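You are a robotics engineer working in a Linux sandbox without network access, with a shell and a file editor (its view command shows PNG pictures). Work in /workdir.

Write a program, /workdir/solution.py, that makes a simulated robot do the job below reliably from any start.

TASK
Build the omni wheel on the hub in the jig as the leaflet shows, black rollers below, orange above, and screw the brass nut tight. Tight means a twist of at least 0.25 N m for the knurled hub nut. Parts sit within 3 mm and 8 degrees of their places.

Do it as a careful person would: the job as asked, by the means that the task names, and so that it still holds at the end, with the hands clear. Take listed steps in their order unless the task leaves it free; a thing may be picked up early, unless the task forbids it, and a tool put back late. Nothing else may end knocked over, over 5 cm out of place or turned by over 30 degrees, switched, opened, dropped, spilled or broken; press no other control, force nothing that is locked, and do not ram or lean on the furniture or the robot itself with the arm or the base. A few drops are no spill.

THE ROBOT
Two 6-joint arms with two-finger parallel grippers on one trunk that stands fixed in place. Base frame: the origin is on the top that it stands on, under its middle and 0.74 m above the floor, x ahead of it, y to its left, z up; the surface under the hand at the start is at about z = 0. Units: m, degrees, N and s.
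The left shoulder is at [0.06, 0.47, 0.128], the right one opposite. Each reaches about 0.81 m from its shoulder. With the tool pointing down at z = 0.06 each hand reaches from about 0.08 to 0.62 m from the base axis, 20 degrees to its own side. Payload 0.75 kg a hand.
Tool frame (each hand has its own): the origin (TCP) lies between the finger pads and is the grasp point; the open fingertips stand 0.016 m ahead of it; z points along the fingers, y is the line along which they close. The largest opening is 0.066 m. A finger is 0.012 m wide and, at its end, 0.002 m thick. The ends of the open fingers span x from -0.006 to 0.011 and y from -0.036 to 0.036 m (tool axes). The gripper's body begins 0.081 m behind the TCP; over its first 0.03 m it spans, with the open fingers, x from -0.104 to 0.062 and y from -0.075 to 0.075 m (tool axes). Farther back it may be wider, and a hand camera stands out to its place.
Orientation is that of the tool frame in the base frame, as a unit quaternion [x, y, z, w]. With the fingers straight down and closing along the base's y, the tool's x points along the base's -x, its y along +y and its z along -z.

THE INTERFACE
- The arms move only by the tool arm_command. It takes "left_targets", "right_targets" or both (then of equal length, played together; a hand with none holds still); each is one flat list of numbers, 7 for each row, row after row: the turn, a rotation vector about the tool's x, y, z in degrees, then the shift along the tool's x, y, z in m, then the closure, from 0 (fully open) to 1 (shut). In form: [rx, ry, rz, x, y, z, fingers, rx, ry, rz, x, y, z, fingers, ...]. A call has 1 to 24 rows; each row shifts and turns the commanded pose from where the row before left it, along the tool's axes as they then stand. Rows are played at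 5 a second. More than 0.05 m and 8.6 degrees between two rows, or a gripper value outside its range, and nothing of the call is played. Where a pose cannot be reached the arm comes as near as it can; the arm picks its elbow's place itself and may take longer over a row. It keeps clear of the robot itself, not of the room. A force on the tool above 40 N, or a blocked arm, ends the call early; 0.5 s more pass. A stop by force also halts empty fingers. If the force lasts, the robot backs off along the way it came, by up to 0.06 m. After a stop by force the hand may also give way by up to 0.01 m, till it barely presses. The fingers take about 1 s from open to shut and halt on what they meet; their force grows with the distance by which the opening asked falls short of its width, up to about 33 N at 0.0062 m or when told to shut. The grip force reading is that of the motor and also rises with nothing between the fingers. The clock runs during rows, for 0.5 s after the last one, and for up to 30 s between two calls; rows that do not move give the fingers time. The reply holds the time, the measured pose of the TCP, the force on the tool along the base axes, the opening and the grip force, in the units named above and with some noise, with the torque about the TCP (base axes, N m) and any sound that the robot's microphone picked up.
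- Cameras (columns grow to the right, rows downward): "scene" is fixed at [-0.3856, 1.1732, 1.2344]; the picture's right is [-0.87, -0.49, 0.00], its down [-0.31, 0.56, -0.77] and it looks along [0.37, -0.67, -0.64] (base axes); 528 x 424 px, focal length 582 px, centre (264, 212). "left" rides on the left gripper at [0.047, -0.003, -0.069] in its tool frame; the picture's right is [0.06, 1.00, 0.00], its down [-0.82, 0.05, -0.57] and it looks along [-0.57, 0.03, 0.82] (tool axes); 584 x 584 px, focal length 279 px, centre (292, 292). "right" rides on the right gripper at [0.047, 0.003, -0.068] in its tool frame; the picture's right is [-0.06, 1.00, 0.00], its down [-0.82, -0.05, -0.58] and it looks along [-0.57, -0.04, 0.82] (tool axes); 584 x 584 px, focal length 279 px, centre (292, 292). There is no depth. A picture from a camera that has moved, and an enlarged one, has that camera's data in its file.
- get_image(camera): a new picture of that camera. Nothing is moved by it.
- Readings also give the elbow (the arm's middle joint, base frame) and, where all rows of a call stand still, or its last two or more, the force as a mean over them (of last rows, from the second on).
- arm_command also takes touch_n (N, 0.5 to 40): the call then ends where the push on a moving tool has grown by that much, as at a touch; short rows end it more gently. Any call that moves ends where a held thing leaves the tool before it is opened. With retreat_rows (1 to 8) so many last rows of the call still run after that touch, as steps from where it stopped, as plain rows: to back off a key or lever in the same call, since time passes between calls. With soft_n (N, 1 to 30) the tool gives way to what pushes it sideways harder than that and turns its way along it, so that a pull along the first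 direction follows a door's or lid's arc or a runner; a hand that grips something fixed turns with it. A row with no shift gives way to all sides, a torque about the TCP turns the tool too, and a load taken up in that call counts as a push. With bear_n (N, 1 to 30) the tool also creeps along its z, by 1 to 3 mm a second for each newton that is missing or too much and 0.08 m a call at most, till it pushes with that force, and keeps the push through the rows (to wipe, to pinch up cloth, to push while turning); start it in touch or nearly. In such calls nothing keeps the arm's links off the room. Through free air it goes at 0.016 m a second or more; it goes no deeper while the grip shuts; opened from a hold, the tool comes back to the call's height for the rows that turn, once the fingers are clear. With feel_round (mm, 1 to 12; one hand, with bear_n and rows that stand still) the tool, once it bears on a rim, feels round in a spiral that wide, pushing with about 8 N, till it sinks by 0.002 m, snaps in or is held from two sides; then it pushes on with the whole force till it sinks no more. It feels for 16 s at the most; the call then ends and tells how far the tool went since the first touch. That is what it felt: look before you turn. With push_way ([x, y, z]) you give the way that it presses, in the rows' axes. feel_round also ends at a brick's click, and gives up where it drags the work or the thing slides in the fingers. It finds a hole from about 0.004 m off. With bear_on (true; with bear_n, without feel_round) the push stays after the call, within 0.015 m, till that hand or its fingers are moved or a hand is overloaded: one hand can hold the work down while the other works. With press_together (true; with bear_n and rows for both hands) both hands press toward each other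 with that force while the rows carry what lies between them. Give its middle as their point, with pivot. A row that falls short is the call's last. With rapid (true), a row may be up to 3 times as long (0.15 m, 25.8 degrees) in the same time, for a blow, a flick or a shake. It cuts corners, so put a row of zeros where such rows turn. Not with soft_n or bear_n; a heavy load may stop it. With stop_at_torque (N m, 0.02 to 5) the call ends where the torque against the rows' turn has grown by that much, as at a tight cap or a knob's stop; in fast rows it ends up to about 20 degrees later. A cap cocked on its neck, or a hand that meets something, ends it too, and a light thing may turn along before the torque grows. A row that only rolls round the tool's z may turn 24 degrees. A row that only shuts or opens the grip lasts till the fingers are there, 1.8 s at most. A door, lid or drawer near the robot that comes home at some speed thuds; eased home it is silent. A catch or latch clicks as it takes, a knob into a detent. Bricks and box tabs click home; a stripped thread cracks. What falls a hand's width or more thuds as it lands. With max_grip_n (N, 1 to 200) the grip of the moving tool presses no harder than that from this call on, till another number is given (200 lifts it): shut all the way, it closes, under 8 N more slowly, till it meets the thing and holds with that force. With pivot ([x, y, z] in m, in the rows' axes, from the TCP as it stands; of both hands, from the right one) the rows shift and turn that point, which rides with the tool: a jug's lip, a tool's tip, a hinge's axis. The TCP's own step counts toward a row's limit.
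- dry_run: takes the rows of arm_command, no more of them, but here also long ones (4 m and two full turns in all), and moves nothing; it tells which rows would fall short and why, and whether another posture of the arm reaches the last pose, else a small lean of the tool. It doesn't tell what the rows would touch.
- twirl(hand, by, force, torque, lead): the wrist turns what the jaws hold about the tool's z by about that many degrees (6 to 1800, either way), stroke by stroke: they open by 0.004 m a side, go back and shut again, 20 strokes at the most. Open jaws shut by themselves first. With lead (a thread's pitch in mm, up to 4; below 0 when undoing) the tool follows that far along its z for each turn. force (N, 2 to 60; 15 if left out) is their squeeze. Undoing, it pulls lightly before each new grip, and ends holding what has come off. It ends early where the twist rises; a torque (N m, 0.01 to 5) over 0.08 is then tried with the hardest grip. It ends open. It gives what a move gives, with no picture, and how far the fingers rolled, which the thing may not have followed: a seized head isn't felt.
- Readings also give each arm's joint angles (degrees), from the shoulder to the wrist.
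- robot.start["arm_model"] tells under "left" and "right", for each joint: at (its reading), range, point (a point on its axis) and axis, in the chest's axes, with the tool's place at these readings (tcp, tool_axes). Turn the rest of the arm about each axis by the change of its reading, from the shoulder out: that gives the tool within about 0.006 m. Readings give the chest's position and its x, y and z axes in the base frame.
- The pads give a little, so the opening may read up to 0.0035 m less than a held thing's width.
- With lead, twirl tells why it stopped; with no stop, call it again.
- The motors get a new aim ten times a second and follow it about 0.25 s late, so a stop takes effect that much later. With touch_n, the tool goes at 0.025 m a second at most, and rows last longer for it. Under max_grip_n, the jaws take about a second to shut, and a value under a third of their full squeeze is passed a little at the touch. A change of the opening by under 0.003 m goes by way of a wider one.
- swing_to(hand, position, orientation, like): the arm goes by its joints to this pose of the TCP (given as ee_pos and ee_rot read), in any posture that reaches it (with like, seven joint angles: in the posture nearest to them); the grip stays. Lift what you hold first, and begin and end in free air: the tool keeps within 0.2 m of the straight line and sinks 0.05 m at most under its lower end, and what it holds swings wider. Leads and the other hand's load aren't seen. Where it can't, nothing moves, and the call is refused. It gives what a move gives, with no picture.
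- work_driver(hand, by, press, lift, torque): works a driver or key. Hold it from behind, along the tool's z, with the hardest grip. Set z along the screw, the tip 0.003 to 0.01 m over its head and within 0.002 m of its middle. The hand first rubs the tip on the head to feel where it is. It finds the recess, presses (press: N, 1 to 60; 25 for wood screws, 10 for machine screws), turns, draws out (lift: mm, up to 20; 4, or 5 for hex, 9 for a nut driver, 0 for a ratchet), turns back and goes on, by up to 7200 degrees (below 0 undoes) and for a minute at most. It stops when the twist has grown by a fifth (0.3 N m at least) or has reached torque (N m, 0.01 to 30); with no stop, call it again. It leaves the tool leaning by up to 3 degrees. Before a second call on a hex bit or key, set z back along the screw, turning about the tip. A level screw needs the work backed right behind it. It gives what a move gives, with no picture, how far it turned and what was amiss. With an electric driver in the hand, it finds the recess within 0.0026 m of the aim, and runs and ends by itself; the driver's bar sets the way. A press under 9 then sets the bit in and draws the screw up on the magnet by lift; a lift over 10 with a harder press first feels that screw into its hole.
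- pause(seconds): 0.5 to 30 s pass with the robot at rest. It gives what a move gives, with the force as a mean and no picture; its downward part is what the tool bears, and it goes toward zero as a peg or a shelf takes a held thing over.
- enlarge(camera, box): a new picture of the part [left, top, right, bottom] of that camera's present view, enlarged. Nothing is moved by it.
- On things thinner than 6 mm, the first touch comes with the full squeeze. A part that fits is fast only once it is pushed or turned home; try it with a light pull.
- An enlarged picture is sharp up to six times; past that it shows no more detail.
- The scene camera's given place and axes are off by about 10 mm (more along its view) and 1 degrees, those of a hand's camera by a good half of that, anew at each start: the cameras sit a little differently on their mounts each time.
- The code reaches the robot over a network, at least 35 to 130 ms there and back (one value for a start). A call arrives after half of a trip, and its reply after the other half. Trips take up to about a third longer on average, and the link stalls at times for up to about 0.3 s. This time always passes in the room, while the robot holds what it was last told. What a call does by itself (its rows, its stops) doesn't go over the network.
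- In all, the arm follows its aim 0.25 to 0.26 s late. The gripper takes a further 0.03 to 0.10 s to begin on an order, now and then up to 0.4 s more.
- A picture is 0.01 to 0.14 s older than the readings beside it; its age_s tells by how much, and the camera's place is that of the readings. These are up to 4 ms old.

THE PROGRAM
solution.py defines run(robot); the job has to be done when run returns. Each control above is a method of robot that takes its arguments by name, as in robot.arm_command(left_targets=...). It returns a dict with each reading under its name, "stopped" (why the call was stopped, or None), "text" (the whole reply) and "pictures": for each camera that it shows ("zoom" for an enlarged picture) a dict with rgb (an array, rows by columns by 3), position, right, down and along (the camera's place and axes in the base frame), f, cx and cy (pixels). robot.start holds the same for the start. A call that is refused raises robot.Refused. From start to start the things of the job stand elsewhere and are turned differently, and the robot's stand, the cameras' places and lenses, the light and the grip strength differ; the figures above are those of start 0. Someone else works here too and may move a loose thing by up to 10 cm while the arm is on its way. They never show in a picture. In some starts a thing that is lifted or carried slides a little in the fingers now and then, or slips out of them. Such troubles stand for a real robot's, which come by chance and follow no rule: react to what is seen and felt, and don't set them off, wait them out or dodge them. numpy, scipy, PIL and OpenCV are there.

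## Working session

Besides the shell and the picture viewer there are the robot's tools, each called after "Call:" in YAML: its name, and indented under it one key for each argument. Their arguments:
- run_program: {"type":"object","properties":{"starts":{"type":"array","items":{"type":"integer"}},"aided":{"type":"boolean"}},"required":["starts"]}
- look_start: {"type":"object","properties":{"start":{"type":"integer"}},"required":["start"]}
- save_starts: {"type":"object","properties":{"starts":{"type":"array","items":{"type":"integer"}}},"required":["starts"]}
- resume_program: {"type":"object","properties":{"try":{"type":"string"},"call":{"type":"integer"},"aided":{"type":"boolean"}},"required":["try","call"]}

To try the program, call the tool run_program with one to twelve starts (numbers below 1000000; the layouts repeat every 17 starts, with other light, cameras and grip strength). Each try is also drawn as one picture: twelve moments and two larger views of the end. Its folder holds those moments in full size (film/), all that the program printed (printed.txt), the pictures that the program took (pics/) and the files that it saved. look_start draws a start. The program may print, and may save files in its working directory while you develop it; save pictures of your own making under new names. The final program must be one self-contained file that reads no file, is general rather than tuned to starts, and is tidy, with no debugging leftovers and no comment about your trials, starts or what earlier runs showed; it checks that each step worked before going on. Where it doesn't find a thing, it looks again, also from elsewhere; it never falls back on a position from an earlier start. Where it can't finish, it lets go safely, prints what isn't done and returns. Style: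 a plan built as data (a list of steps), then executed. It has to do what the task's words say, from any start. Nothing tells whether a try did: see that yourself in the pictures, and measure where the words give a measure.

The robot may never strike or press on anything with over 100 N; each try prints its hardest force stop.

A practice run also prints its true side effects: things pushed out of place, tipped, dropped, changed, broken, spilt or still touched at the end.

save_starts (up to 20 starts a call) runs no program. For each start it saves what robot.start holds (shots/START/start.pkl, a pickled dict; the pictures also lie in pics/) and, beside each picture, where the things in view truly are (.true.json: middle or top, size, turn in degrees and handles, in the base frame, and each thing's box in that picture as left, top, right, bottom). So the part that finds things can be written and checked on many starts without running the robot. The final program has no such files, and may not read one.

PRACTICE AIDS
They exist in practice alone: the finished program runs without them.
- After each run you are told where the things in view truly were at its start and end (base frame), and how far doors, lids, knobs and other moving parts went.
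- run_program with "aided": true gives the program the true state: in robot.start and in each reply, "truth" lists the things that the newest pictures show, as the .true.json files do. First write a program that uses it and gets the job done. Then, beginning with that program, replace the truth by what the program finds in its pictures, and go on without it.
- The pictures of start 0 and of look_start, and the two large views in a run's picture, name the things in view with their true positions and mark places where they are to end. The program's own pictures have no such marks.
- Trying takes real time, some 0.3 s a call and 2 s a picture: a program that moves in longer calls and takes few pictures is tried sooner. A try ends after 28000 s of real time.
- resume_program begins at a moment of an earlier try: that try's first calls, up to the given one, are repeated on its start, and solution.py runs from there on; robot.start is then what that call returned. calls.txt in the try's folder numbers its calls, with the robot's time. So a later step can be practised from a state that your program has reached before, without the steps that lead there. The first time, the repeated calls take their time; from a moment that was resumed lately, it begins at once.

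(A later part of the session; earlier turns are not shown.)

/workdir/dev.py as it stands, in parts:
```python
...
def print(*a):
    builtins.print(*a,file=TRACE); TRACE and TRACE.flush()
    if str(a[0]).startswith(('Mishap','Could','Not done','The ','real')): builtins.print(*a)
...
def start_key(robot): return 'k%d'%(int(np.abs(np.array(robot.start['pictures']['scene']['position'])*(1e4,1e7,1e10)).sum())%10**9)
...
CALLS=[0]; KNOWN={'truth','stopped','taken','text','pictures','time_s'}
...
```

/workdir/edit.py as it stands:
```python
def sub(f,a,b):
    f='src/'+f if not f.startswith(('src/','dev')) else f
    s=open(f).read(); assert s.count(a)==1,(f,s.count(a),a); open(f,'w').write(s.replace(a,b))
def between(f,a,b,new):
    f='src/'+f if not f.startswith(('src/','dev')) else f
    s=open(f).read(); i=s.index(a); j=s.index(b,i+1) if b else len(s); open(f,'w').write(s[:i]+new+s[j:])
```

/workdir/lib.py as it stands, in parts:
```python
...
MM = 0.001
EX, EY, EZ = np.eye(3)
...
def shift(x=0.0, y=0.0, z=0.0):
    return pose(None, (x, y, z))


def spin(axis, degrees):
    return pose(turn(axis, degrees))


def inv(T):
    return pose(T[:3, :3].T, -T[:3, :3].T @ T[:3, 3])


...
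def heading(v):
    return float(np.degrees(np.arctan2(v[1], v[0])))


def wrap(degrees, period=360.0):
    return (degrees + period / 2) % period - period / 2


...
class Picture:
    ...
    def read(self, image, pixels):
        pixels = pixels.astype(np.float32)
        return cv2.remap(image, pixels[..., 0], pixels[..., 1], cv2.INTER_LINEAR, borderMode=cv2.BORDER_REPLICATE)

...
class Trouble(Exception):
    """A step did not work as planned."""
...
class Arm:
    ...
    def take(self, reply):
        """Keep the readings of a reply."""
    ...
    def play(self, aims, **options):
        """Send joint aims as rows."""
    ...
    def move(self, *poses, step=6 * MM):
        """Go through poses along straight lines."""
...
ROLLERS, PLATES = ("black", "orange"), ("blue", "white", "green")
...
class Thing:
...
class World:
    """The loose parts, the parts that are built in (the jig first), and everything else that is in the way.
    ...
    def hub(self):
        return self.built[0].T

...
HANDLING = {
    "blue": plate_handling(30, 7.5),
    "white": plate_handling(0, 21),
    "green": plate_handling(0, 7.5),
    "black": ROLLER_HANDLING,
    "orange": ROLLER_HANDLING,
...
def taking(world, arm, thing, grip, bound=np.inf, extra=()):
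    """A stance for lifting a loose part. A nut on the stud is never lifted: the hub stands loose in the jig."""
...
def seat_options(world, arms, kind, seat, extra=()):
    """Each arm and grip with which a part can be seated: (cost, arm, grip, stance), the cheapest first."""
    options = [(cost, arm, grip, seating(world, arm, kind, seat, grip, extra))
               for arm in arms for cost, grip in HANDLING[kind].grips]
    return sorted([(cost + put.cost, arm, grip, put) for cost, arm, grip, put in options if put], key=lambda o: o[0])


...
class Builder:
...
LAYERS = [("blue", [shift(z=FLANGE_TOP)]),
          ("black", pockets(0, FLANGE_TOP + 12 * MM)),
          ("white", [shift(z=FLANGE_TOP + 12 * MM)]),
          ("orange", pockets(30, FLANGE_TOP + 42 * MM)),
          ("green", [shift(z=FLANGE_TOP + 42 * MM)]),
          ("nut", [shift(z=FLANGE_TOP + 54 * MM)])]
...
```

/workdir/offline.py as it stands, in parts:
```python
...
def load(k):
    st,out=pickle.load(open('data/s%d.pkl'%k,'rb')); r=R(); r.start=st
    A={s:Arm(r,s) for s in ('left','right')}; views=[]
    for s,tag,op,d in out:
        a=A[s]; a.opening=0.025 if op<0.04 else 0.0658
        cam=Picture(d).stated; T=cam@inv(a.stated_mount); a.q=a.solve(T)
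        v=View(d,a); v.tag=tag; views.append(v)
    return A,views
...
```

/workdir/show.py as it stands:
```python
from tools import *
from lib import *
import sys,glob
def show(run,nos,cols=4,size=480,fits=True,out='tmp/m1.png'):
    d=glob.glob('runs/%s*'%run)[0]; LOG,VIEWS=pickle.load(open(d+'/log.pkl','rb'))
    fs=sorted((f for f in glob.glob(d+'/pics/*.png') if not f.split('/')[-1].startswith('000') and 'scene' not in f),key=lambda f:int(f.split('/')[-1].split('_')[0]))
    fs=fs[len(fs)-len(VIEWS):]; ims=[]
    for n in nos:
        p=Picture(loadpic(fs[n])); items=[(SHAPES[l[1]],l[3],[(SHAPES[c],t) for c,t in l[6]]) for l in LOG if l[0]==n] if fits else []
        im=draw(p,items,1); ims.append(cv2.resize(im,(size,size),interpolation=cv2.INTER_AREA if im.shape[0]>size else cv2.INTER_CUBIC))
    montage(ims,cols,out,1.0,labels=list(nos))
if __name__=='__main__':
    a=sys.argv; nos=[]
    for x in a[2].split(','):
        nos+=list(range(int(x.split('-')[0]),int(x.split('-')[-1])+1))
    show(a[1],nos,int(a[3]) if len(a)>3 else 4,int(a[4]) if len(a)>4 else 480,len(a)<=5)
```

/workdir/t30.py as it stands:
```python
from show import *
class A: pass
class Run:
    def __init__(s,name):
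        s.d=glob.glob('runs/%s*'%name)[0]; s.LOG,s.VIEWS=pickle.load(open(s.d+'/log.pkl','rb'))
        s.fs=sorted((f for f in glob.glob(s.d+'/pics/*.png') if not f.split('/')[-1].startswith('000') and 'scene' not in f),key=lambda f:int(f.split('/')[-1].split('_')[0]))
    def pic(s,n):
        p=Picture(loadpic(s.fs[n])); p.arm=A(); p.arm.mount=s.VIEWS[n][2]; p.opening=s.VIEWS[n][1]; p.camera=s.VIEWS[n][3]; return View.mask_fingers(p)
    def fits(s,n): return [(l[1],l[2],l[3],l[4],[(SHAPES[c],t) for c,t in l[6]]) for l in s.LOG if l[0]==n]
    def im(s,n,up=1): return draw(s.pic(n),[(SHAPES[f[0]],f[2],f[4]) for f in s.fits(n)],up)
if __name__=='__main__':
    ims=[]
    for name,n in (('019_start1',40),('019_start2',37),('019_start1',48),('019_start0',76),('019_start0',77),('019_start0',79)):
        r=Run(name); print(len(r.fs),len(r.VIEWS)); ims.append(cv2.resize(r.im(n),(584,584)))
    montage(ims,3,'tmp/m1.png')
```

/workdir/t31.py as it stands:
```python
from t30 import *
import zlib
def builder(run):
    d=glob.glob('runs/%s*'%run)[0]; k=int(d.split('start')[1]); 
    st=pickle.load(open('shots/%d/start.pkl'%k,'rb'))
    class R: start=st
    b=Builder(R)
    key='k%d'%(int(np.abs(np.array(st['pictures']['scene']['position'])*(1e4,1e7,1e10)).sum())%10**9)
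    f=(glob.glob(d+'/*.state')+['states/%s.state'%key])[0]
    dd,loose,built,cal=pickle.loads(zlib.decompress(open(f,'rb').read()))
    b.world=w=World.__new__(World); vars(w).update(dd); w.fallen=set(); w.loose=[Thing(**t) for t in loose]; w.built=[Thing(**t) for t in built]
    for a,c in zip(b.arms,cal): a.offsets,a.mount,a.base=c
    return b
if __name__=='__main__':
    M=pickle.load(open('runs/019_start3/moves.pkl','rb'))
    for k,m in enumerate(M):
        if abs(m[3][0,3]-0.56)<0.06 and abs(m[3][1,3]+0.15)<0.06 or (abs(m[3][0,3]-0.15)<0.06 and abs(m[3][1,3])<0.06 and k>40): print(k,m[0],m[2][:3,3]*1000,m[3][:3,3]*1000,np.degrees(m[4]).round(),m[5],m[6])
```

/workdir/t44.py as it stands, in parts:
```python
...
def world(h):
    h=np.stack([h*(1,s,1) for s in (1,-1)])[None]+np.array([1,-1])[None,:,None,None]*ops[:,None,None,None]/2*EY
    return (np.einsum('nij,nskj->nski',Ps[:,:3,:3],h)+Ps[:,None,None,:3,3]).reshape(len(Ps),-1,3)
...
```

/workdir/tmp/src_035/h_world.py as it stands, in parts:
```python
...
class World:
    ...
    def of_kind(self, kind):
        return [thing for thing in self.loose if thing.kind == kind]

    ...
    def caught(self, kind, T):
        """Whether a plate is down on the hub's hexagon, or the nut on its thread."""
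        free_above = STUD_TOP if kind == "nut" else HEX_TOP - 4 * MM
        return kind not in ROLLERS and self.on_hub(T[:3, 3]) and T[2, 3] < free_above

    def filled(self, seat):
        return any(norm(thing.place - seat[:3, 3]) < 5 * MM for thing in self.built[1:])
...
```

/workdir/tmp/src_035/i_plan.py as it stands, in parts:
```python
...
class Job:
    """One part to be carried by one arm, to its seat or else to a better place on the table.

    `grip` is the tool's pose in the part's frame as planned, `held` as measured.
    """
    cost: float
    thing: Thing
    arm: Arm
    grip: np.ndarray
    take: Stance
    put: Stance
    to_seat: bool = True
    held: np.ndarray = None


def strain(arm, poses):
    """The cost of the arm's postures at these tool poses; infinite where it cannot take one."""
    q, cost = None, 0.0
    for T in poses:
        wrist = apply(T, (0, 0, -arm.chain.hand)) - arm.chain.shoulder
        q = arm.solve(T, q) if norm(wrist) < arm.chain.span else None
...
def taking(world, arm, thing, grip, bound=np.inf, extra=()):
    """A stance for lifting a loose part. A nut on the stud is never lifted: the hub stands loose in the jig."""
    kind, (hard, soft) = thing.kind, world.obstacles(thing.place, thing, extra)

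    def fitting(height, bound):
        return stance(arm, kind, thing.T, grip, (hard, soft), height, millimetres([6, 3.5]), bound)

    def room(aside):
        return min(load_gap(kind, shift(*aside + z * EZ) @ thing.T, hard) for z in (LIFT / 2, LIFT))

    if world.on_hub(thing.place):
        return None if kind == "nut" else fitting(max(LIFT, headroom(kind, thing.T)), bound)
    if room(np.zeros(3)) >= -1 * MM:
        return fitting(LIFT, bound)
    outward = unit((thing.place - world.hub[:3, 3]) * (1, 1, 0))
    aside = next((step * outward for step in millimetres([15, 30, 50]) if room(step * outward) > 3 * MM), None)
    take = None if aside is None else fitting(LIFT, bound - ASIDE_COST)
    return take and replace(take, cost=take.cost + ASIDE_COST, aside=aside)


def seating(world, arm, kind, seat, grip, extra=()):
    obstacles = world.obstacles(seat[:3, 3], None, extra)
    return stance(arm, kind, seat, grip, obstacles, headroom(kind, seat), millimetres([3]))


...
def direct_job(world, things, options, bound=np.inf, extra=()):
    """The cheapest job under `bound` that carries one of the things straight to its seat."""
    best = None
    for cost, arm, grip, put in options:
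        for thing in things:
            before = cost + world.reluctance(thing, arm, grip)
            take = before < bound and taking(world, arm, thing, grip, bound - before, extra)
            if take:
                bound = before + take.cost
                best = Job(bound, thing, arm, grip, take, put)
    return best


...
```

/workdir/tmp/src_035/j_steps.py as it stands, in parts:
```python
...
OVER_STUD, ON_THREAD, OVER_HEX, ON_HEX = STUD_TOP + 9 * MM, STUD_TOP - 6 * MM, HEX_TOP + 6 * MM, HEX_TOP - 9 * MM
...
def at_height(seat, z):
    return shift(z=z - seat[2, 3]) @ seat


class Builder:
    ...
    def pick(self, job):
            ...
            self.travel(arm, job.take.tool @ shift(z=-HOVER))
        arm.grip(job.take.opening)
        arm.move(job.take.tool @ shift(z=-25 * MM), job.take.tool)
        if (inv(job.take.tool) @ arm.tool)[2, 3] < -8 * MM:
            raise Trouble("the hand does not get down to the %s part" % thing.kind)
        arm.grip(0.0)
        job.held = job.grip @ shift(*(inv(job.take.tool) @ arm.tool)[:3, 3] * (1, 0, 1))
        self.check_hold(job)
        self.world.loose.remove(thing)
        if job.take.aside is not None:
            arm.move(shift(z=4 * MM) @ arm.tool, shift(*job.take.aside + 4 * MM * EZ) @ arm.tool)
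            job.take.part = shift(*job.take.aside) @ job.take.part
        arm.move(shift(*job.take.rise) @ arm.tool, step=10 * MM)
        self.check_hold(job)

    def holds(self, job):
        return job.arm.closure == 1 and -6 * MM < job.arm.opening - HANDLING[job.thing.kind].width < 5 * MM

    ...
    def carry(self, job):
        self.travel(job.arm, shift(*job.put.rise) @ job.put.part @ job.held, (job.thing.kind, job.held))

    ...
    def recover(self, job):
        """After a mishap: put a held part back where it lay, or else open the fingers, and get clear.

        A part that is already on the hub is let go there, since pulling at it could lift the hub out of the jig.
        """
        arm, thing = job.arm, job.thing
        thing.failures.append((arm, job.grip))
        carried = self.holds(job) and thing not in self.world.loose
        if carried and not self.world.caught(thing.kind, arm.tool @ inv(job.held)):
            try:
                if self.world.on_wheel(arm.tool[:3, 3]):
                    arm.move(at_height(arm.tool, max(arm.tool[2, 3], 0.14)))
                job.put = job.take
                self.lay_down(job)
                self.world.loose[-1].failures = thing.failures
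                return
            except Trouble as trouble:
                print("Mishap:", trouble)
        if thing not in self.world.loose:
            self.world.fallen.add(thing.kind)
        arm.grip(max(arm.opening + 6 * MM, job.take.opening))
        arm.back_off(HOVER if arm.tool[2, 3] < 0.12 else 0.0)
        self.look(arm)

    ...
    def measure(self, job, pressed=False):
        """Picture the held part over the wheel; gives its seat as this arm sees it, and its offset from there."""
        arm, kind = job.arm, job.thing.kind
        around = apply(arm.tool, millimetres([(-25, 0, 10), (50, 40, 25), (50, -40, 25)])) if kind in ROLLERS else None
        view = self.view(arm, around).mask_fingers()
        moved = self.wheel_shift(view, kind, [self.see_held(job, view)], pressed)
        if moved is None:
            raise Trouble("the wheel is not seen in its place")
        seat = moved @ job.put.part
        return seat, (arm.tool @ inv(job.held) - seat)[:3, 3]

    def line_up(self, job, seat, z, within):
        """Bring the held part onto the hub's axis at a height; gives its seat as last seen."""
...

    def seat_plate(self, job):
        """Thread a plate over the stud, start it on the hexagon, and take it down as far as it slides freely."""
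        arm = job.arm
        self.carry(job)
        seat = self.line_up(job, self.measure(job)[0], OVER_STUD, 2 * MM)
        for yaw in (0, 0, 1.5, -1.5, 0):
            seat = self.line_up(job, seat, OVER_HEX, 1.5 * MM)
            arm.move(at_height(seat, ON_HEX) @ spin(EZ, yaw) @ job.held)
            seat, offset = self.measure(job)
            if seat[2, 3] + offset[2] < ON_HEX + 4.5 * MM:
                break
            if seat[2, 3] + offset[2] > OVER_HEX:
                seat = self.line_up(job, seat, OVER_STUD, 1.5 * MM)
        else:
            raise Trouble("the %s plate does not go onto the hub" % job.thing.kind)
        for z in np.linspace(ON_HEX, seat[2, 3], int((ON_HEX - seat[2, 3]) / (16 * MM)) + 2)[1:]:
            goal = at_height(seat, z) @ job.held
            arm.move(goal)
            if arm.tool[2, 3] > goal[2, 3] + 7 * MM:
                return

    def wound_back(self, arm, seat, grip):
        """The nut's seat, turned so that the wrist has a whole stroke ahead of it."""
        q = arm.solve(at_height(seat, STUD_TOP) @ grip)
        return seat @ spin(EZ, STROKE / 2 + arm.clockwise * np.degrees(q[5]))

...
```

```bash
cd /workdir; export OMP_NUM_THREADS=1 OPENBLAS_NUM_THREADS=1; python show.py 035_start34 58,63,64,65 2 700; cat > t55.py <<'P'
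from t31 import *
import zlib
def builder2(run,k):
    d=glob.glob('runs/%s*'%run)[0]
    st=pickle.load(open('shots/%d/start.pkl'%k,'rb'))
    class R: start=st
    b=Builder(R)
    dd,loose,built,cal=pickle.loads(zlib.decompress(open(glob.glob(d+'/*.state')[0],'rb').read()))
    b.world=w=World.__new__(World); vars(w).update(dd); w.fallen=set(); w.loose=[Thing(**t) for t in loose]; w.built=[Thing(**t) for t in built]
    for a,c in zip(b.arms,cal): a.offsets,a.mount,a.base=c
    return b
if __name__=='__main__':
    b=builder2('035_start34',0); w=b.world; w.loose=[]
    for k,seats in LAYERS[:2]: w.built+=[Thing(k,w.hub@s) for s in seats]
    seat=w.hub@LAYERS[2][1][0]
    th=Thing('white',seat@shift(z=.007)@spin(EZ,-.9)); w.loose=[th]
    opts=seat_options(w,b.arms,'white',seat); print(len(opts))
    print([taking(w,a,th,g) and round(taking(w,a,th,g).cost) for a in b.arms for c,g in HANDLING['white'].grips])
    w.loose=[]; print([(o[1].side,round(o[0])) for o in seat_options(w,b.arms,'white',seat)])
P
python t55.py
```

```text
0
[2, 2, 2, 2, 4, 4, 4, 4]
[('left', 2), ('right', 4), ('left', 5), ('left', 5), ('right', 7), ('right', 7), ('left', 7), ('right', 9)]
```

View /workdir/tmp/m1.png

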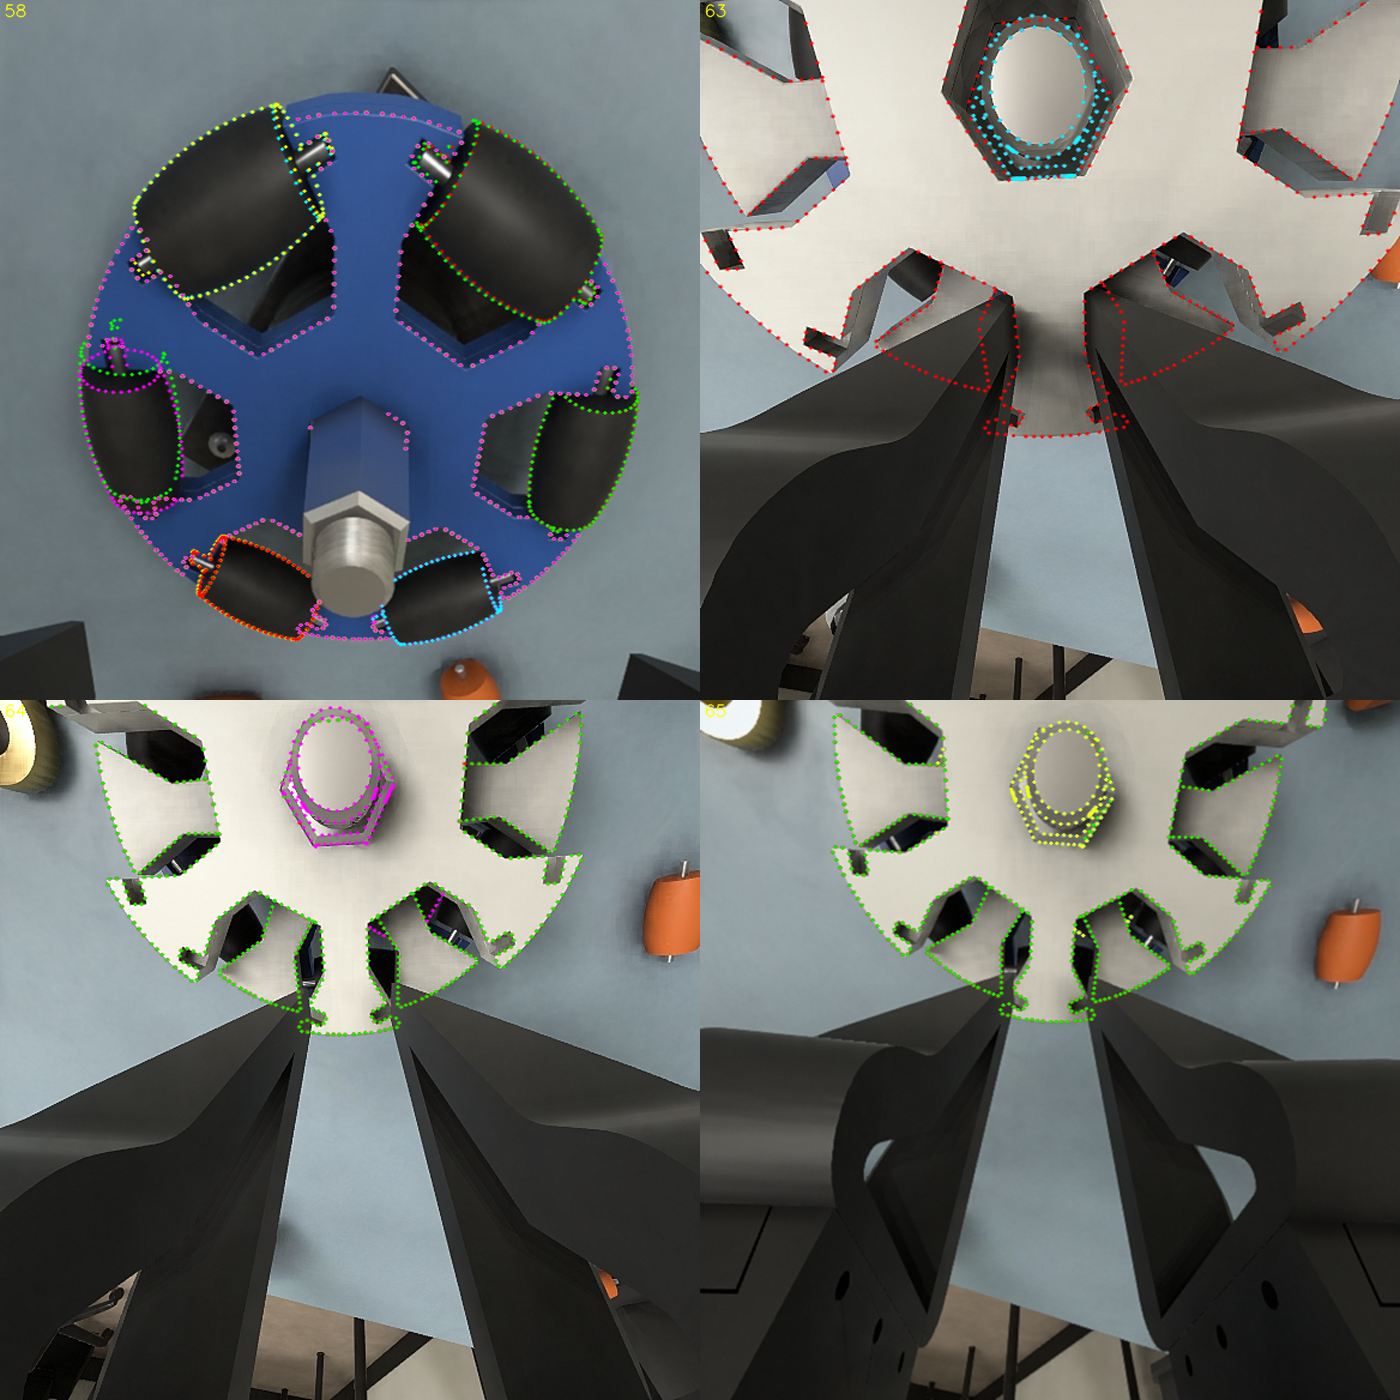

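```bash
cd /workdir; export OMP_NUM_THREADS=1 OPENBLAS_NUM_THREADS=1; python - <<'P'
from edit import *
sub('i_plan.py','''    obstacles = world.obstacles(seat[:3, 3], None, extra)
''','''    itself = None if kind in ROLLERS else next(iter(world.of_kind(kind)), None)
    obstacles = world.obstacles(seat[:3, 3], itself, extra)
''')
sub('i_plan.py','''    for thing in things:
        kind = thing.kind
        takes =''','''    for thing in (thing for thing in things if not world.caught(thing.kind, thing.T)):
        kind = thing.kind
        takes =''')
sub('i_plan.py','''"""A stance for lifting a loose part. A nut on the stud is never lifted: the hub stands loose in the jig."""''','''"""A stance for taking a loose part; None if there is no room for it, and for a nut that is on the stud."""''')
sub('i_plan.py','''    held: np.ndarray = None

''','''    held: np.ndarray = None

    @property
    def part(self):
        """The pose of the part while it is held."""
        return self.arm.tool @ inv(self.held)

''')
sub('h_world.py','''        """Whether a plate is down on the hub's hexagon, or the nut on its thread."""
''','''        """Whether a plate is down on the hub's hexagon, or the nut on its thread.

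        Such a part is never lifted, since that could pull the hub out of the jig.
        """
''')
sub('j_steps.py','''        self.world.loose.remove(thing)
        if job.take.aside''','''        self.world.loose.remove(thing)
        if self.world.caught(thing.kind, job.part):
            return
        if job.take.aside''')
between('j_steps.py','        """After a mishap','            try:\n                if self.world.on_wheel','''        """After a mishap: put a held part back where it lay, or else open the fingers, and get clear."""
        arm, thing = job.arm, job.thing
        thing.failures.append((arm, job.grip))
        if self.holds(job) and thing not in self.world.loose and not self.world.caught(thing.kind, job.part):
''')
sub('j_steps.py','(arm.tool @ inv(job.held) - seat)[:3, 3]','(job.part - seat)[:3, 3]')
between('j_steps.py','    def seat_plate','    def wound_back','''    def thread_plate(self, job):
        """Pass a plate over the stud and start it on the hexagon; gives its seat as last seen."""
        self.carry(job)
        seat = self.line_up(job, self.measure(job)[0], OVER_STUD, 2 * MM)
        for yaw in (0, 0, 1.5, -1.5, 3, -3):
            seat = self.line_up(job, seat, OVER_HEX, 1.5 * MM)
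            job.arm.move(at_height(seat, ON_HEX) @ spin(EZ, yaw) @ job.held)
            seat, _ = self.measure(job)
            if job.part[2, 3] < ON_HEX + 4.5 * MM:
                return seat
            if job.part[2, 3] > OVER_HEX:
                seat = self.line_up(job, seat, OVER_STUD, 1.5 * MM)
        raise Trouble("the %s plate does not go onto the hub" % job.thing.kind)

    def seat_plate(self, job):
        """Take a plate down the hub as far as it slides freely. If it stops on the rollers, turn it within its play."""
        if self.world.caught(job.thing.kind, job.part):
            turned = heading((inv(job.put.part) @ job.part)[:3, 0])
            job.put.part = job.put.part @ spin(EZ, turned - wrap(turned, 60))
            seat, _ = self.measure(job)
        else:
            seat = self.thread_plate(job)

        def height():
            return job.part[2, 3] - seat[2, 3]

        for z in np.linspace(height(), 0, int(abs(height()) / (16 * MM)) + 2)[1:]:
            job.arm.move(shift(z=z) @ seat @ job.held)
            if height() > z + 7 * MM:
                break
        for yaw in (3, -3, 5, -5):
            if 3.5 * MM < height() < 12 * MM:
                tool = seat @ spin(EZ, yaw) @ job.held
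                job.arm.move(shift(z=height() - 1 * MM) @ tool, tool, step=3 * MM)

''')
P
cat > exp_stuck.py <<'P'

# test: set the plates down turned against each other; on odd starts let go of the stuck plate at first
_thread=Builder.thread_plate
TURN={'blue':3.5,'white':-3.5,'green':3.5}
def thread_plate(self,job):
    seat=_thread(self,job); kind=job.thing.kind
    print('TEST threaded',kind,'call',CALLS[0])
    if MODE[0]=='letgo' and kind!='blue':
        s=seat@spin(EZ,TURN[kind]); job.arm.move(at_height(s,max(job.part[2,3],seat[2,3]+9*MM))@job.held,shift(z=5*MM)@s@job.held)
        truth(self); raise Trouble('test: let go')
    return seat@spin(EZ,TURN[kind]*(1 if kind=='blue' else 0.7))
Builder.thread_plate=thread_plate
def truth(self):
    r=self.robot.get_image(camera='scene'); print('     true',[(t['name'][:6],t['centre'][2],t['yaw']%60) for t in r['truth'] if t['name'].endswith('plate') and t['centre'][2]>0.03])
_sp=Builder.seat_plate
def seat_plate(self,job):
    n=len(MOVES); _sp(self,job)
    for m in MOVES[max(n,len(MOVES)-6):]: print('     move to z%.1f got z%.1f'%((m[2]@inv(job.held)-job.put.part)[2,3]/MM,(m[3]@inv(job.held)-job.put.part)[2,3]/MM),'yaw %.1f'%heading((inv(job.put.part)@m[3]@inv(job.held))[:3,0]))
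    truth(self)
Builder.seat_plate=seat_plate
MODE=['']; _run2=run
def run(robot):
    MODE[0]='letgo' if start_key(robot) in LETGO else 'wiggle'; print('mode',MODE); _run2(robot)
P
echo "LETGO=['$(basename runs/035_start35/*.state .state)','$(basename runs/031_start14/*.state .state)']" >> exp_stuck.py; tail -1 exp_stuck.py; ./mk.sh exp_stuck.py; awk 'length>120{print FILENAME":"FNR": "$0}' src/*.py; python t55.py
```

```text
LETGO=['k974034665','k856707372']
8
[2, 2, 2, 2, 4, 4, 4, 4]
[('left', 2), ('right', 4), ('left', 5), ('left', 5), ('right', 7), ('right', 7), ('left', 7), ('right', 9)]
```

Call:
run_program:
  starts: [34,35,14,41]
  aided: true

```text
start 34: the program ran to its end; ended at 713 s after 362 calls; force stops 0; side effects: none; picture: runs/036_start34/film.png
truly, at the start (base frame, m): slotted plate middle [0.216, 0.035, 0.006], turned 178.0 degrees; middle plate middle [0.145, -0.148, 0.015], turned -167.0 degrees; cover plate middle [0.503, -0.209, 0.006], turned 76.0 degrees; wheel roller middle [0.395, 0.22, 0.013], turned -65.0 degrees; wheel roller middle [0.278, 0.254, 0.013], turned -179.0 degrees; wheel roller middle [0.536, 0.38, 0.013], turned 121.0 degrees; wheel roller middle [0.451, 0.239, 0.013], turned -84.0 degrees; wheel roller middle [0.463, 0.391, 0.013], turned -61.0 degrees; wheel roller middle [0.424, 0.139, 0.013], turned -125.0 degrees; wheel roller middle [0.224, -0.432, 0.013], turned 86.0 degrees; wheel roller middle [0.458, -0.048, 0.013], turned -33.0 degrees; wheel roller middle [0.373, -0.13, 0.013], turned -138.0 degrees; wheel roller middle [0.198, -0.298, 0.016], turned 170.0 degrees; wheel roller middle [0.442, -0.356, 0.013], turned 62.0 degrees; wheel roller middle [0.102, -0.344,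 0.013], turned -47.0 degrees; knurled hub nut middle [0.294, 0.186, 0.007], turned -85.0 degrees
truly, at the end (base frame, m): slotted plate middle [0.33, 0.04, 0.041], turned 148.0 degrees; middle plate middle [0.33, 0.04, 0.062], turned -32.0 degrees; cover plate middle [0.33, 0.04, 0.083], turned -30.0 degrees; wheel roller middle [0.331, 0.102, 0.044], turned -2.0 degrees; wheel roller middle [0.277, 0.073, 0.044], turned 58.0 degrees; wheel roller middle [0.386, 0.069, 0.044], turned -62.0 degrees; wheel roller middle [0.275, 0.01, 0.044], turned -62.0 degrees; wheel roller middle [0.383, 0.006, 0.044], turned 58.0 degrees; wheel roller middle [0.328, -0.023, 0.044], turned -2.0 degrees; wheel roller middle [0.36, -0.015, 0.074], turned 28.0 degrees; wheel roller middle [0.393, 0.039, 0.074], turned -92.0 degrees; wheel roller middle [0.3, 0.095, 0.074], turned -152.0 degrees; wheel roller middle [0.297, -0.014, 0.074], turned 149.0 degrees; wheel roller middle [0.267, 0.041, 0.074], turned 88.0 degrees; wheel roller middle [0.363, 0.093, 0.074], turned 148.0 degrees; knurled hub nut middle [0.33, 0.04, 0.096], turned 12.0 degrees
The nut is down and took a twist of 0.53 N m.
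The wheel is built and the nut is tight.
real 896 s

start 35: the program ran to its end; ended at 828 s after 377 calls; force stops 0; side effects: none; picture: runs/036_start35/film.png
truly, at the start (base frame, m): slotted plate middle [0.233, 0.203, 0.006], turned -47.0 degrees; middle plate middle [0.166, -0.135, 0.015], turned 172.0 degrees; cover plate middle [0.374, -0.11, 0.006], turned -75.0 degrees; wheel roller middle [0.419, 0.233, 0.013], turned -106.0 degrees; wheel roller middle [0.261, 0.43, 0.021], turned -11.0 degrees; wheel roller middle [0.431, 0.466, 0.013], turned -136.0 degrees; wheel roller middle [0.39, 0.084, 0.013], turned -19.0 degrees; wheel roller middle [0.122, 0.339, 0.013], turned 165.0 degrees; wheel roller middle [0.208, 0.523, 0.013], turned 14.0 degrees; wheel roller middle [0.127, 0.022, 0.013], turned 74.0 degrees; wheel roller middle [0.033, -0.204, 0.013], turned -51.0 degrees; wheel roller middle [0.203, 0.043, 0.013], turned 65.0 degrees; wheel roller middle [0.244, -0.469, 0.013], turned 95.0 degrees; wheel roller middle [0.411, -0.385, 0.013], turned -15.0 degrees; wheel roller middle [0.442, -0.263, 0.013], turned 179.0 degrees; knurled hub nut middle [0.426, 0.383, 0.007], turned -100.0 degrees
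truly, at the end (base frame, m): slotted plate middle [0.28, 0.04, 0.041], turned -152.0 degrees; middle plate middle [0.28, 0.04, 0.062], turned 88.0 degrees; cover plate middle [0.28, 0.04, 0.083], turned -90.0 degrees; wheel roller middle [0.227, 0.074, 0.044], turned -122.0 degrees; wheel roller middle [0.282, 0.103, 0.044], turned -2.0 degrees; wheel roller middle [0.277, -0.022, 0.044], turned 178.0 degrees; wheel roller middle [0.224, 0.012, 0.044], turned -62.0 degrees; wheel roller middle [0.335, 0.07, 0.044], turned 118.0 degrees; wheel roller middle [0.333, 0.007, 0.044], turned -122.0 degrees; wheel roller middle [0.217, 0.041, 0.074], turned 89.0 degrees; wheel roller middle [0.343, 0.039, 0.074], turned -92.0 degrees; wheel roller middle [0.25, 0.095, 0.074], turned 29.0 degrees; wheel roller middle [0.313, 0.095, 0.074], turned 148.0 degrees; wheel roller middle [0.248, -0.014, 0.074], turned 148.0 degrees; wheel roller middle [0.31, -0.015, 0.074], turned -152.0 degrees; knurled hub nut middle [0.28, 0.04, 0.096], turned -67.0 degrees
Mishap: test: let go
Mishap: the right arm was stopped: stopped (right hand): the held thing left the tool; the commanded pose is now the measured one
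Mishap: test: let go
The nut is down and took a twist of 0.52 N m.
The wheel is built and the nut is tight.
real 994 s

start 14: the program ran to its end; ended at 786 s after 423 calls; force stops 0; side effects: none; picture: runs/036_start14/film.png
truly, at the start (base frame, m): slotted plate middle [0.167, 0.167, 0.006], turned 160.0 degrees; middle plate middle [0.191, -0.077, 0.015], turned 136.0 degrees; cover plate middle [0.445, -0.014, 0.006], turned 84.0 degrees; wheel roller middle [0.475, 0.517, 0.013], turned -75.0 degrees; wheel roller middle [0.474, 0.43, 0.013], turned 55.0 degrees; wheel roller middle [0.369, 0.522, 0.013], turned -59.0 degrees; wheel roller middle [0.431, 0.154, 0.013], turned -23.0 degrees; wheel roller middle [0.445, 0.244, 0.013], turned -62.0 degrees; wheel roller middle [0.376, 0.321, 0.021], turned 164.0 degrees; wheel roller middle [0.174, -0.247, 0.013], turned -44.0 degrees; wheel roller middle [0.286, -0.324, 0.013], turned 32.0 degrees; wheel roller middle [0.124, -0.345, 0.013], turned 70.0 degrees; wheel roller middle [0.451, -0.322, 0.013], turned -68.0 degrees; wheel roller middle [0.356, -0.366, 0.013], turned 1.0 degrees; wheel roller middle [0.37, -0.142, 0.021], turned -1.0 degrees; knurled hub nut middle [0.482, 0.316, 0.007], turned 13.0 degrees
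truly, at the end (base frame, m): slotted plate middle [0.33, 0.09, 0.041], turned 148.0 degrees; middle plate middle [0.33, 0.09, 0.062], turned -92.0 degrees; cover plate middle [0.33, 0.09, 0.083], turned -30.0 degrees; wheel roller middle [0.385, 0.12, 0.044], turned -62.0 degrees; wheel roller middle [0.383, 0.057, 0.044], turned -122.0 degrees; wheel roller middle [0.327, 0.027, 0.044], turned -2.0 degrees; wheel roller middle [0.275, 0.061, 0.044], turned -62.0 degrees; wheel roller middle [0.277, 0.123, 0.044], turned -122.0 degrees; wheel roller middle [0.333, 0.153, 0.044], turned 178.0 degrees; wheel roller middle [0.3, 0.145, 0.074], turned 29.0 degrees; wheel roller middle [0.297, 0.036, 0.074], turned 149.0 degrees; wheel roller middle [0.393, 0.089, 0.074], turned -92.0 degrees; wheel roller middle [0.36, 0.035, 0.074], turned 29.0 degrees; wheel roller middle [0.267, 0.091, 0.074], turned 88.0 degrees; wheel roller middle [0.362, 0.144, 0.074], turned 149.0 degrees; knurled hub nut middle [0.33, 0.09, 0.096], turned -169.0 degrees
Mishap: the blue part is not where it was
Mishap: test: let go
Mishap: test: let go
Mishap: test: let go
The nut is down and took a twist of 0.53 N m.
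The wheel is built and the nut is tight.
real 997 s

start 41: the program ran to its end; ended at 733 s after 347 calls; force stops 0; side effects: none; picture: runs/036_start41/film.png
truly, at the start (base frame, m): slotted plate middle [0.135, 0.177, 0.006], turned -84.0 degrees; middle plate middle [0.189, -0.193, 0.015], turned 88.0 degrees; cover plate middle [0.506, -0.232, 0.006], turned -32.0 degrees; wheel roller middle [0.256, 0.472, 0.013], turned -122.0 degrees; wheel roller middle [0.396, 0.402, 0.013], turned 16.0 degrees; wheel roller middle [-0.001, 0.303, 0.013], turned -170.0 degrees; wheel roller middle [0.396, 0.289, 0.013], turned -97.0 degrees; wheel roller middle [0.283, 0.235, 0.013], turned -160.0 degrees; wheel roller middle [0.169, 0.066, 0.013], turned 175.0 degrees; wheel roller middle [0.353, -0.502, 0.013], turned -155.0 degrees; wheel roller middle [0.041, -0.338, 0.013], turned -49.0 degrees; wheel roller middle [0.472, -0.424, 0.013], turned -137.0 degrees; wheel roller middle [0.264, -0.471, 0.013], turned -137.0 degrees; wheel roller middle [0.139, 0.002, 0.013], turned -152.0 degrees; wheel roller middle [0.246, -0.363, 0.021], turned -167.0 degrees; knurled hub nut middle [0.368, 0.119, 0.007], turned 101.0 degrees
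truly, at the end (base frame, m): slotted plate middle [0.28, -0.01, 0.041], turned 147.0 degrees; middle plate middle [0.28, -0.01, 0.062], turned -152.0 degrees; cover plate middle [0.28, -0.01, 0.083], turned 150.0 degrees; wheel roller middle [0.276, -0.073, 0.044], turned 178.0 degrees; wheel roller middle [0.283, 0.053, 0.044], turned -3.0 degrees; wheel roller middle [0.335, 0.019, 0.044], turned -63.0 degrees; wheel roller middle [0.224, -0.038, 0.044], turned -63.0 degrees; wheel roller middle [0.332, -0.045, 0.044], turned 57.0 degrees; wheel roller middle [0.227, 0.024, 0.044], turned 57.0 degrees; wheel roller middle [0.217, -0.008, 0.074], turned -91.0 degrees; wheel roller middle [0.313, 0.044, 0.074], turned 149.0 degrees; wheel roller middle [0.247, -0.064, 0.074], turned -32.0 degrees; wheel roller middle [0.31, -0.066, 0.074], turned -152.0 degrees; wheel roller middle [0.343, -0.012, 0.074], turned -92.0 degrees; wheel roller middle [0.25, 0.045, 0.074], turned -152.0 degrees; knurled hub nut middle [0.28, -0.01, 0.096], turned 31.0 degrees
The nut is down and took a twist of 0.54 N m.
The wheel is built and the nut is tight.
real 893 s
```

```bash
cd /workdir; ls runs | tail -8; for f in runs/036*/trace.txt; do echo "== $f"; grep "TEST\|move to\|true\|NOT-IN\|Mishap" $f | cut -c1-200 | head -40; done
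```

```text
035_start34
035_start35
035_start36
035_start41
036_start14
036_start34
036_start35
036_start41
== runs/036_start14/trace.txt
Mishap: the blue part is not where it was
TEST threaded blue call 29
     move to z78.9 got z76.7 yaw 0.2
     move to z59.9 got z56.6 yaw -0.1
     move to z45.0 got z42.3 yaw -0.0
     move to z28.0 got z26.9 yaw 3.3
     move to z13.7 got z13.3 yaw 3.6
     move to z-0.6 got z0.1 yaw 3.6
     true [('slotte', 0.041, 33.0)]
TEST threaded white call 152
     true [('slotte', 0.041, 28.0), ('middle', 0.068, 27.0)]
Mishap: test: let go
   judge v76 orange [-1.   1.4  6.   0.1 -0.4  0. ] 0.71 0.74 0.78 NOT-IN
TEST threaded green call 318
     true [('slotte', 0.041, 30.0), ('middle', 0.062, 30.0), ('cover ', 0.093, 33.0)]
Mishap: test: let go
TEST threaded green call 343
     true [('slotte', 0.041, 30.0), ('middle', 0.062, 31.0), ('cover ', 0.083, 33.0)]
Mishap: test: let go
== runs/036_start34/trace.txt
TEST threaded blue call 20
     move to z60.1 got z56.3 yaw 0.2
     move to z45.0 got z43.5 yaw -0.2
     move to z29.0 got z30.7 yaw 3.6
     move to z14.6 got z17.1 yaw 3.5
     move to z0.1 got z3.7 yaw 3.6
     move to z0.1 got z3.4 yaw 4.6
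     true [('slotte', 0.044, 35.0)]
TEST threaded white call 148
     move to z48.0 got z42.6 yaw 0.1
     move to z33.0 got z32.4 yaw -0.1
     move to z21.5 got z18.3 yaw -2.5
     move to z10.6 got z10.2 yaw -2.6
     move to z-0.2 got z7.4 yaw -2.9
     move to z-0.2 got z0.3 yaw 0.2
     true [('slotte', 0.041, 31.0), ('middle', 0.062, 30.0)]
TEST threaded green call 285
     move to z5.5 got z11.5 yaw -1.8
     move to z19.3 got z16.9 yaw -0.6
     move to z4.4 got z10.0 yaw -1.2
     move to z19.1 got z18.4 yaw -0.3
     move to z4.1 got z5.4 yaw 0.5
     move to z-0.3 got z1.1 yaw 2.4
     true [('slotte', 0.041, 30.0), ('middle', 0.062, 30.0), ('cover ', 0.084, 32.0)]
== runs/036_start35/trace.txt
TEST threaded blue call 46
     move to z78.9 got z81.4 yaw 0.2
     move to z59.9 got z59.1 yaw 0.1
     move to z45.0 got z45.2 yaw 0.1
     move to z30.3 got z32.1 yaw 3.4
     move to z15.4 got z14.9 yaw 3.4
     move to z0.5 got z0.8 yaw 3.3
     true [('slotte', 0.041, 34.0)]
TEST threaded white call 176
     true [('slotte', 0.041, 28.0), ('middle', 0.062, 27.0)]
Mishap: test: let go
Mishap: the right arm was stopped: stopped (right hand): the held thing left the tool; the commanded pose is now the measured one
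TEST threaded green call 302
     true [('slotte', 0.041, 30.0), ('middle', 0.062, 30.0), ('cover ', 0.088, 33.0)]
Mishap: test: let go
== runs/036_start41/trace.txt
TEST threaded blue call 17
     move to z45.0 got z44.4 yaw -0.0
     move to z28.6 got z29.3 yaw 3.5
     move to z12.9 got z13.1 yaw 3.5
     move to z-2.9 got z6.5 yaw 3.8
     move to z-2.9 got z5.6 yaw 5.5
     move to z-2.9 got z-3.6 yaw 0.8
     true [('slotte', 0.043, 31.0)]
TEST threaded white call 135
     move to z66.9 got z64.0 yaw -0.0
     move to z48.0 got z46.5 yaw -0.5
     move to z33.0 got z32.6 yaw -0.2
     move to z21.0 got z19.9 yaw -2.5
     move to z9.3 got z8.5 yaw -2.4
     move to z-2.3 got z-1.6 yaw -3.1
     true [('slotte', 0.041, 27.0), ('middle', 0.062, 27.0)]
TEST threaded green call 267
     move to z37.5 got z35.0 yaw -0.3
     move to z18.3 got z17.2 yaw -0.3
     move to z3.2 got z3.9 yaw -0.8
     move to z-1.8 got z-1.7 yaw 2.1
     true [('slotte', 0.041, 28.0), ('middle', 0.062, 29.0), ('cover ', 0.083, 31.0)]
```

```bash
cd /workdir; wc -l src/*.py; cat mk.sh; cat src/k_plan.py
```

```text
   87 src/a_base.py
  180 src/b_shapes.py
  124 src/c_vision.py
   69 src/d_parts.py
   50 src/e_kin.py
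  172 src/f_arm.py
  283 src/g_sight.py
  235 src/h_world.py
  296 src/i_plan.py
  516 src/j_steps.py
   53 src/k_plan.py
 2065 total
#!/bin/bash
# mk.sh [exp file] : development build, with cached surveys
cd /workdir; ./build.sh
cp -n runs/*/*.state states/ 2>/dev/null
python - <<P
import glob,base64,os
S={os.path.basename(f)[:-6]:base64.b64encode(open(f,'rb').read()).decode() for f in glob.glob('states/*.state')} if not os.environ.get('FRESH') else {}
open('solution.py','w').write(open('lib.py').read()+'\nSTATES=%r\n'%S+open('dev.py').read()+open('${1:-exp.py}').read())
P
python -c "import solution"


# ---------------------------------------------------------------- the plan

def pockets(first, plate_top):
    """The six rollers' seats in a slotted plate."""
    place = shift(SLOT_MID, 0, plate_top - SLOT_DEPTH + 1.9 * MM) @ spin(EZ, 90)
    return [spin(EZ, first + 60 * k) @ place for k in range(6)]


# The layers in the leaflet's order, each with its parts' seats in the jig's frame.
LAYERS = [("blue", [shift(z=FLANGE_TOP)]),
          ("black", pockets(0, FLANGE_TOP + 12 * MM)),
          ("white", [shift(z=FLANGE_TOP + 12 * MM)]),
          ("orange", pockets(30, FLANGE_TOP + 42 * MM)),
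          ("green", [shift(z=FLANGE_TOP + 42 * MM)]),
          ("nut", [shift(z=FLANGE_TOP + 54 * MM)])]


def make_plan():
    """The steps: what each is called, and the builder's method that does it, with its arguments."""
    clearing, building, wheel = [], [], []
    for kind, seats in LAYERS:
        name = kind + (" roller" if kind in ROLLERS else " plate" if kind in PLATES else "")
        if wheel:
            before = wheel + [(kind, seat) for seat in seats[:-1]]
            clearing.append(("clear any %s from beside the hub" % name, Builder.make_room, (kind, seats[-1], before)))
        building += [("put in the %s (%d of %d)" % (name, k + 1, len(seats)), Builder.install, (kind, seat))
                     for k, seat in enumerate(seats)]
        if kind in ROLLERS:
            building.append(("check the %ss" % name, Builder.check_rollers, (kind, seats)))
        wheel += [(kind, seat) for seat in seats]
    return [("look over the table", Builder.survey, ()), *clearing, *building,
            ("screw the nut tight", Builder.tighten, (wheel[-1][1],))]


def succeeds(builder, name, method, arguments):
    """Carry out one step, with two more tries if it fails."""
    for _ in range(3):
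        try:
            method(builder, *arguments)
            return True
        except Trouble as trouble:
            print("Could not %s: %s." % (name, trouble))
    return False


def run(robot):
    builder, plan = Builder(robot), make_plan()
    while plan and succeeds(builder, *plan[0]):
        plan.pop(0)
    succeeds(builder, "take the hands away", Builder.stand_clear, ())
    print("Not done: %s." % "; ".join(step[0] for step in plan) if plan else "The wheel is built and the nut is tight.")
```

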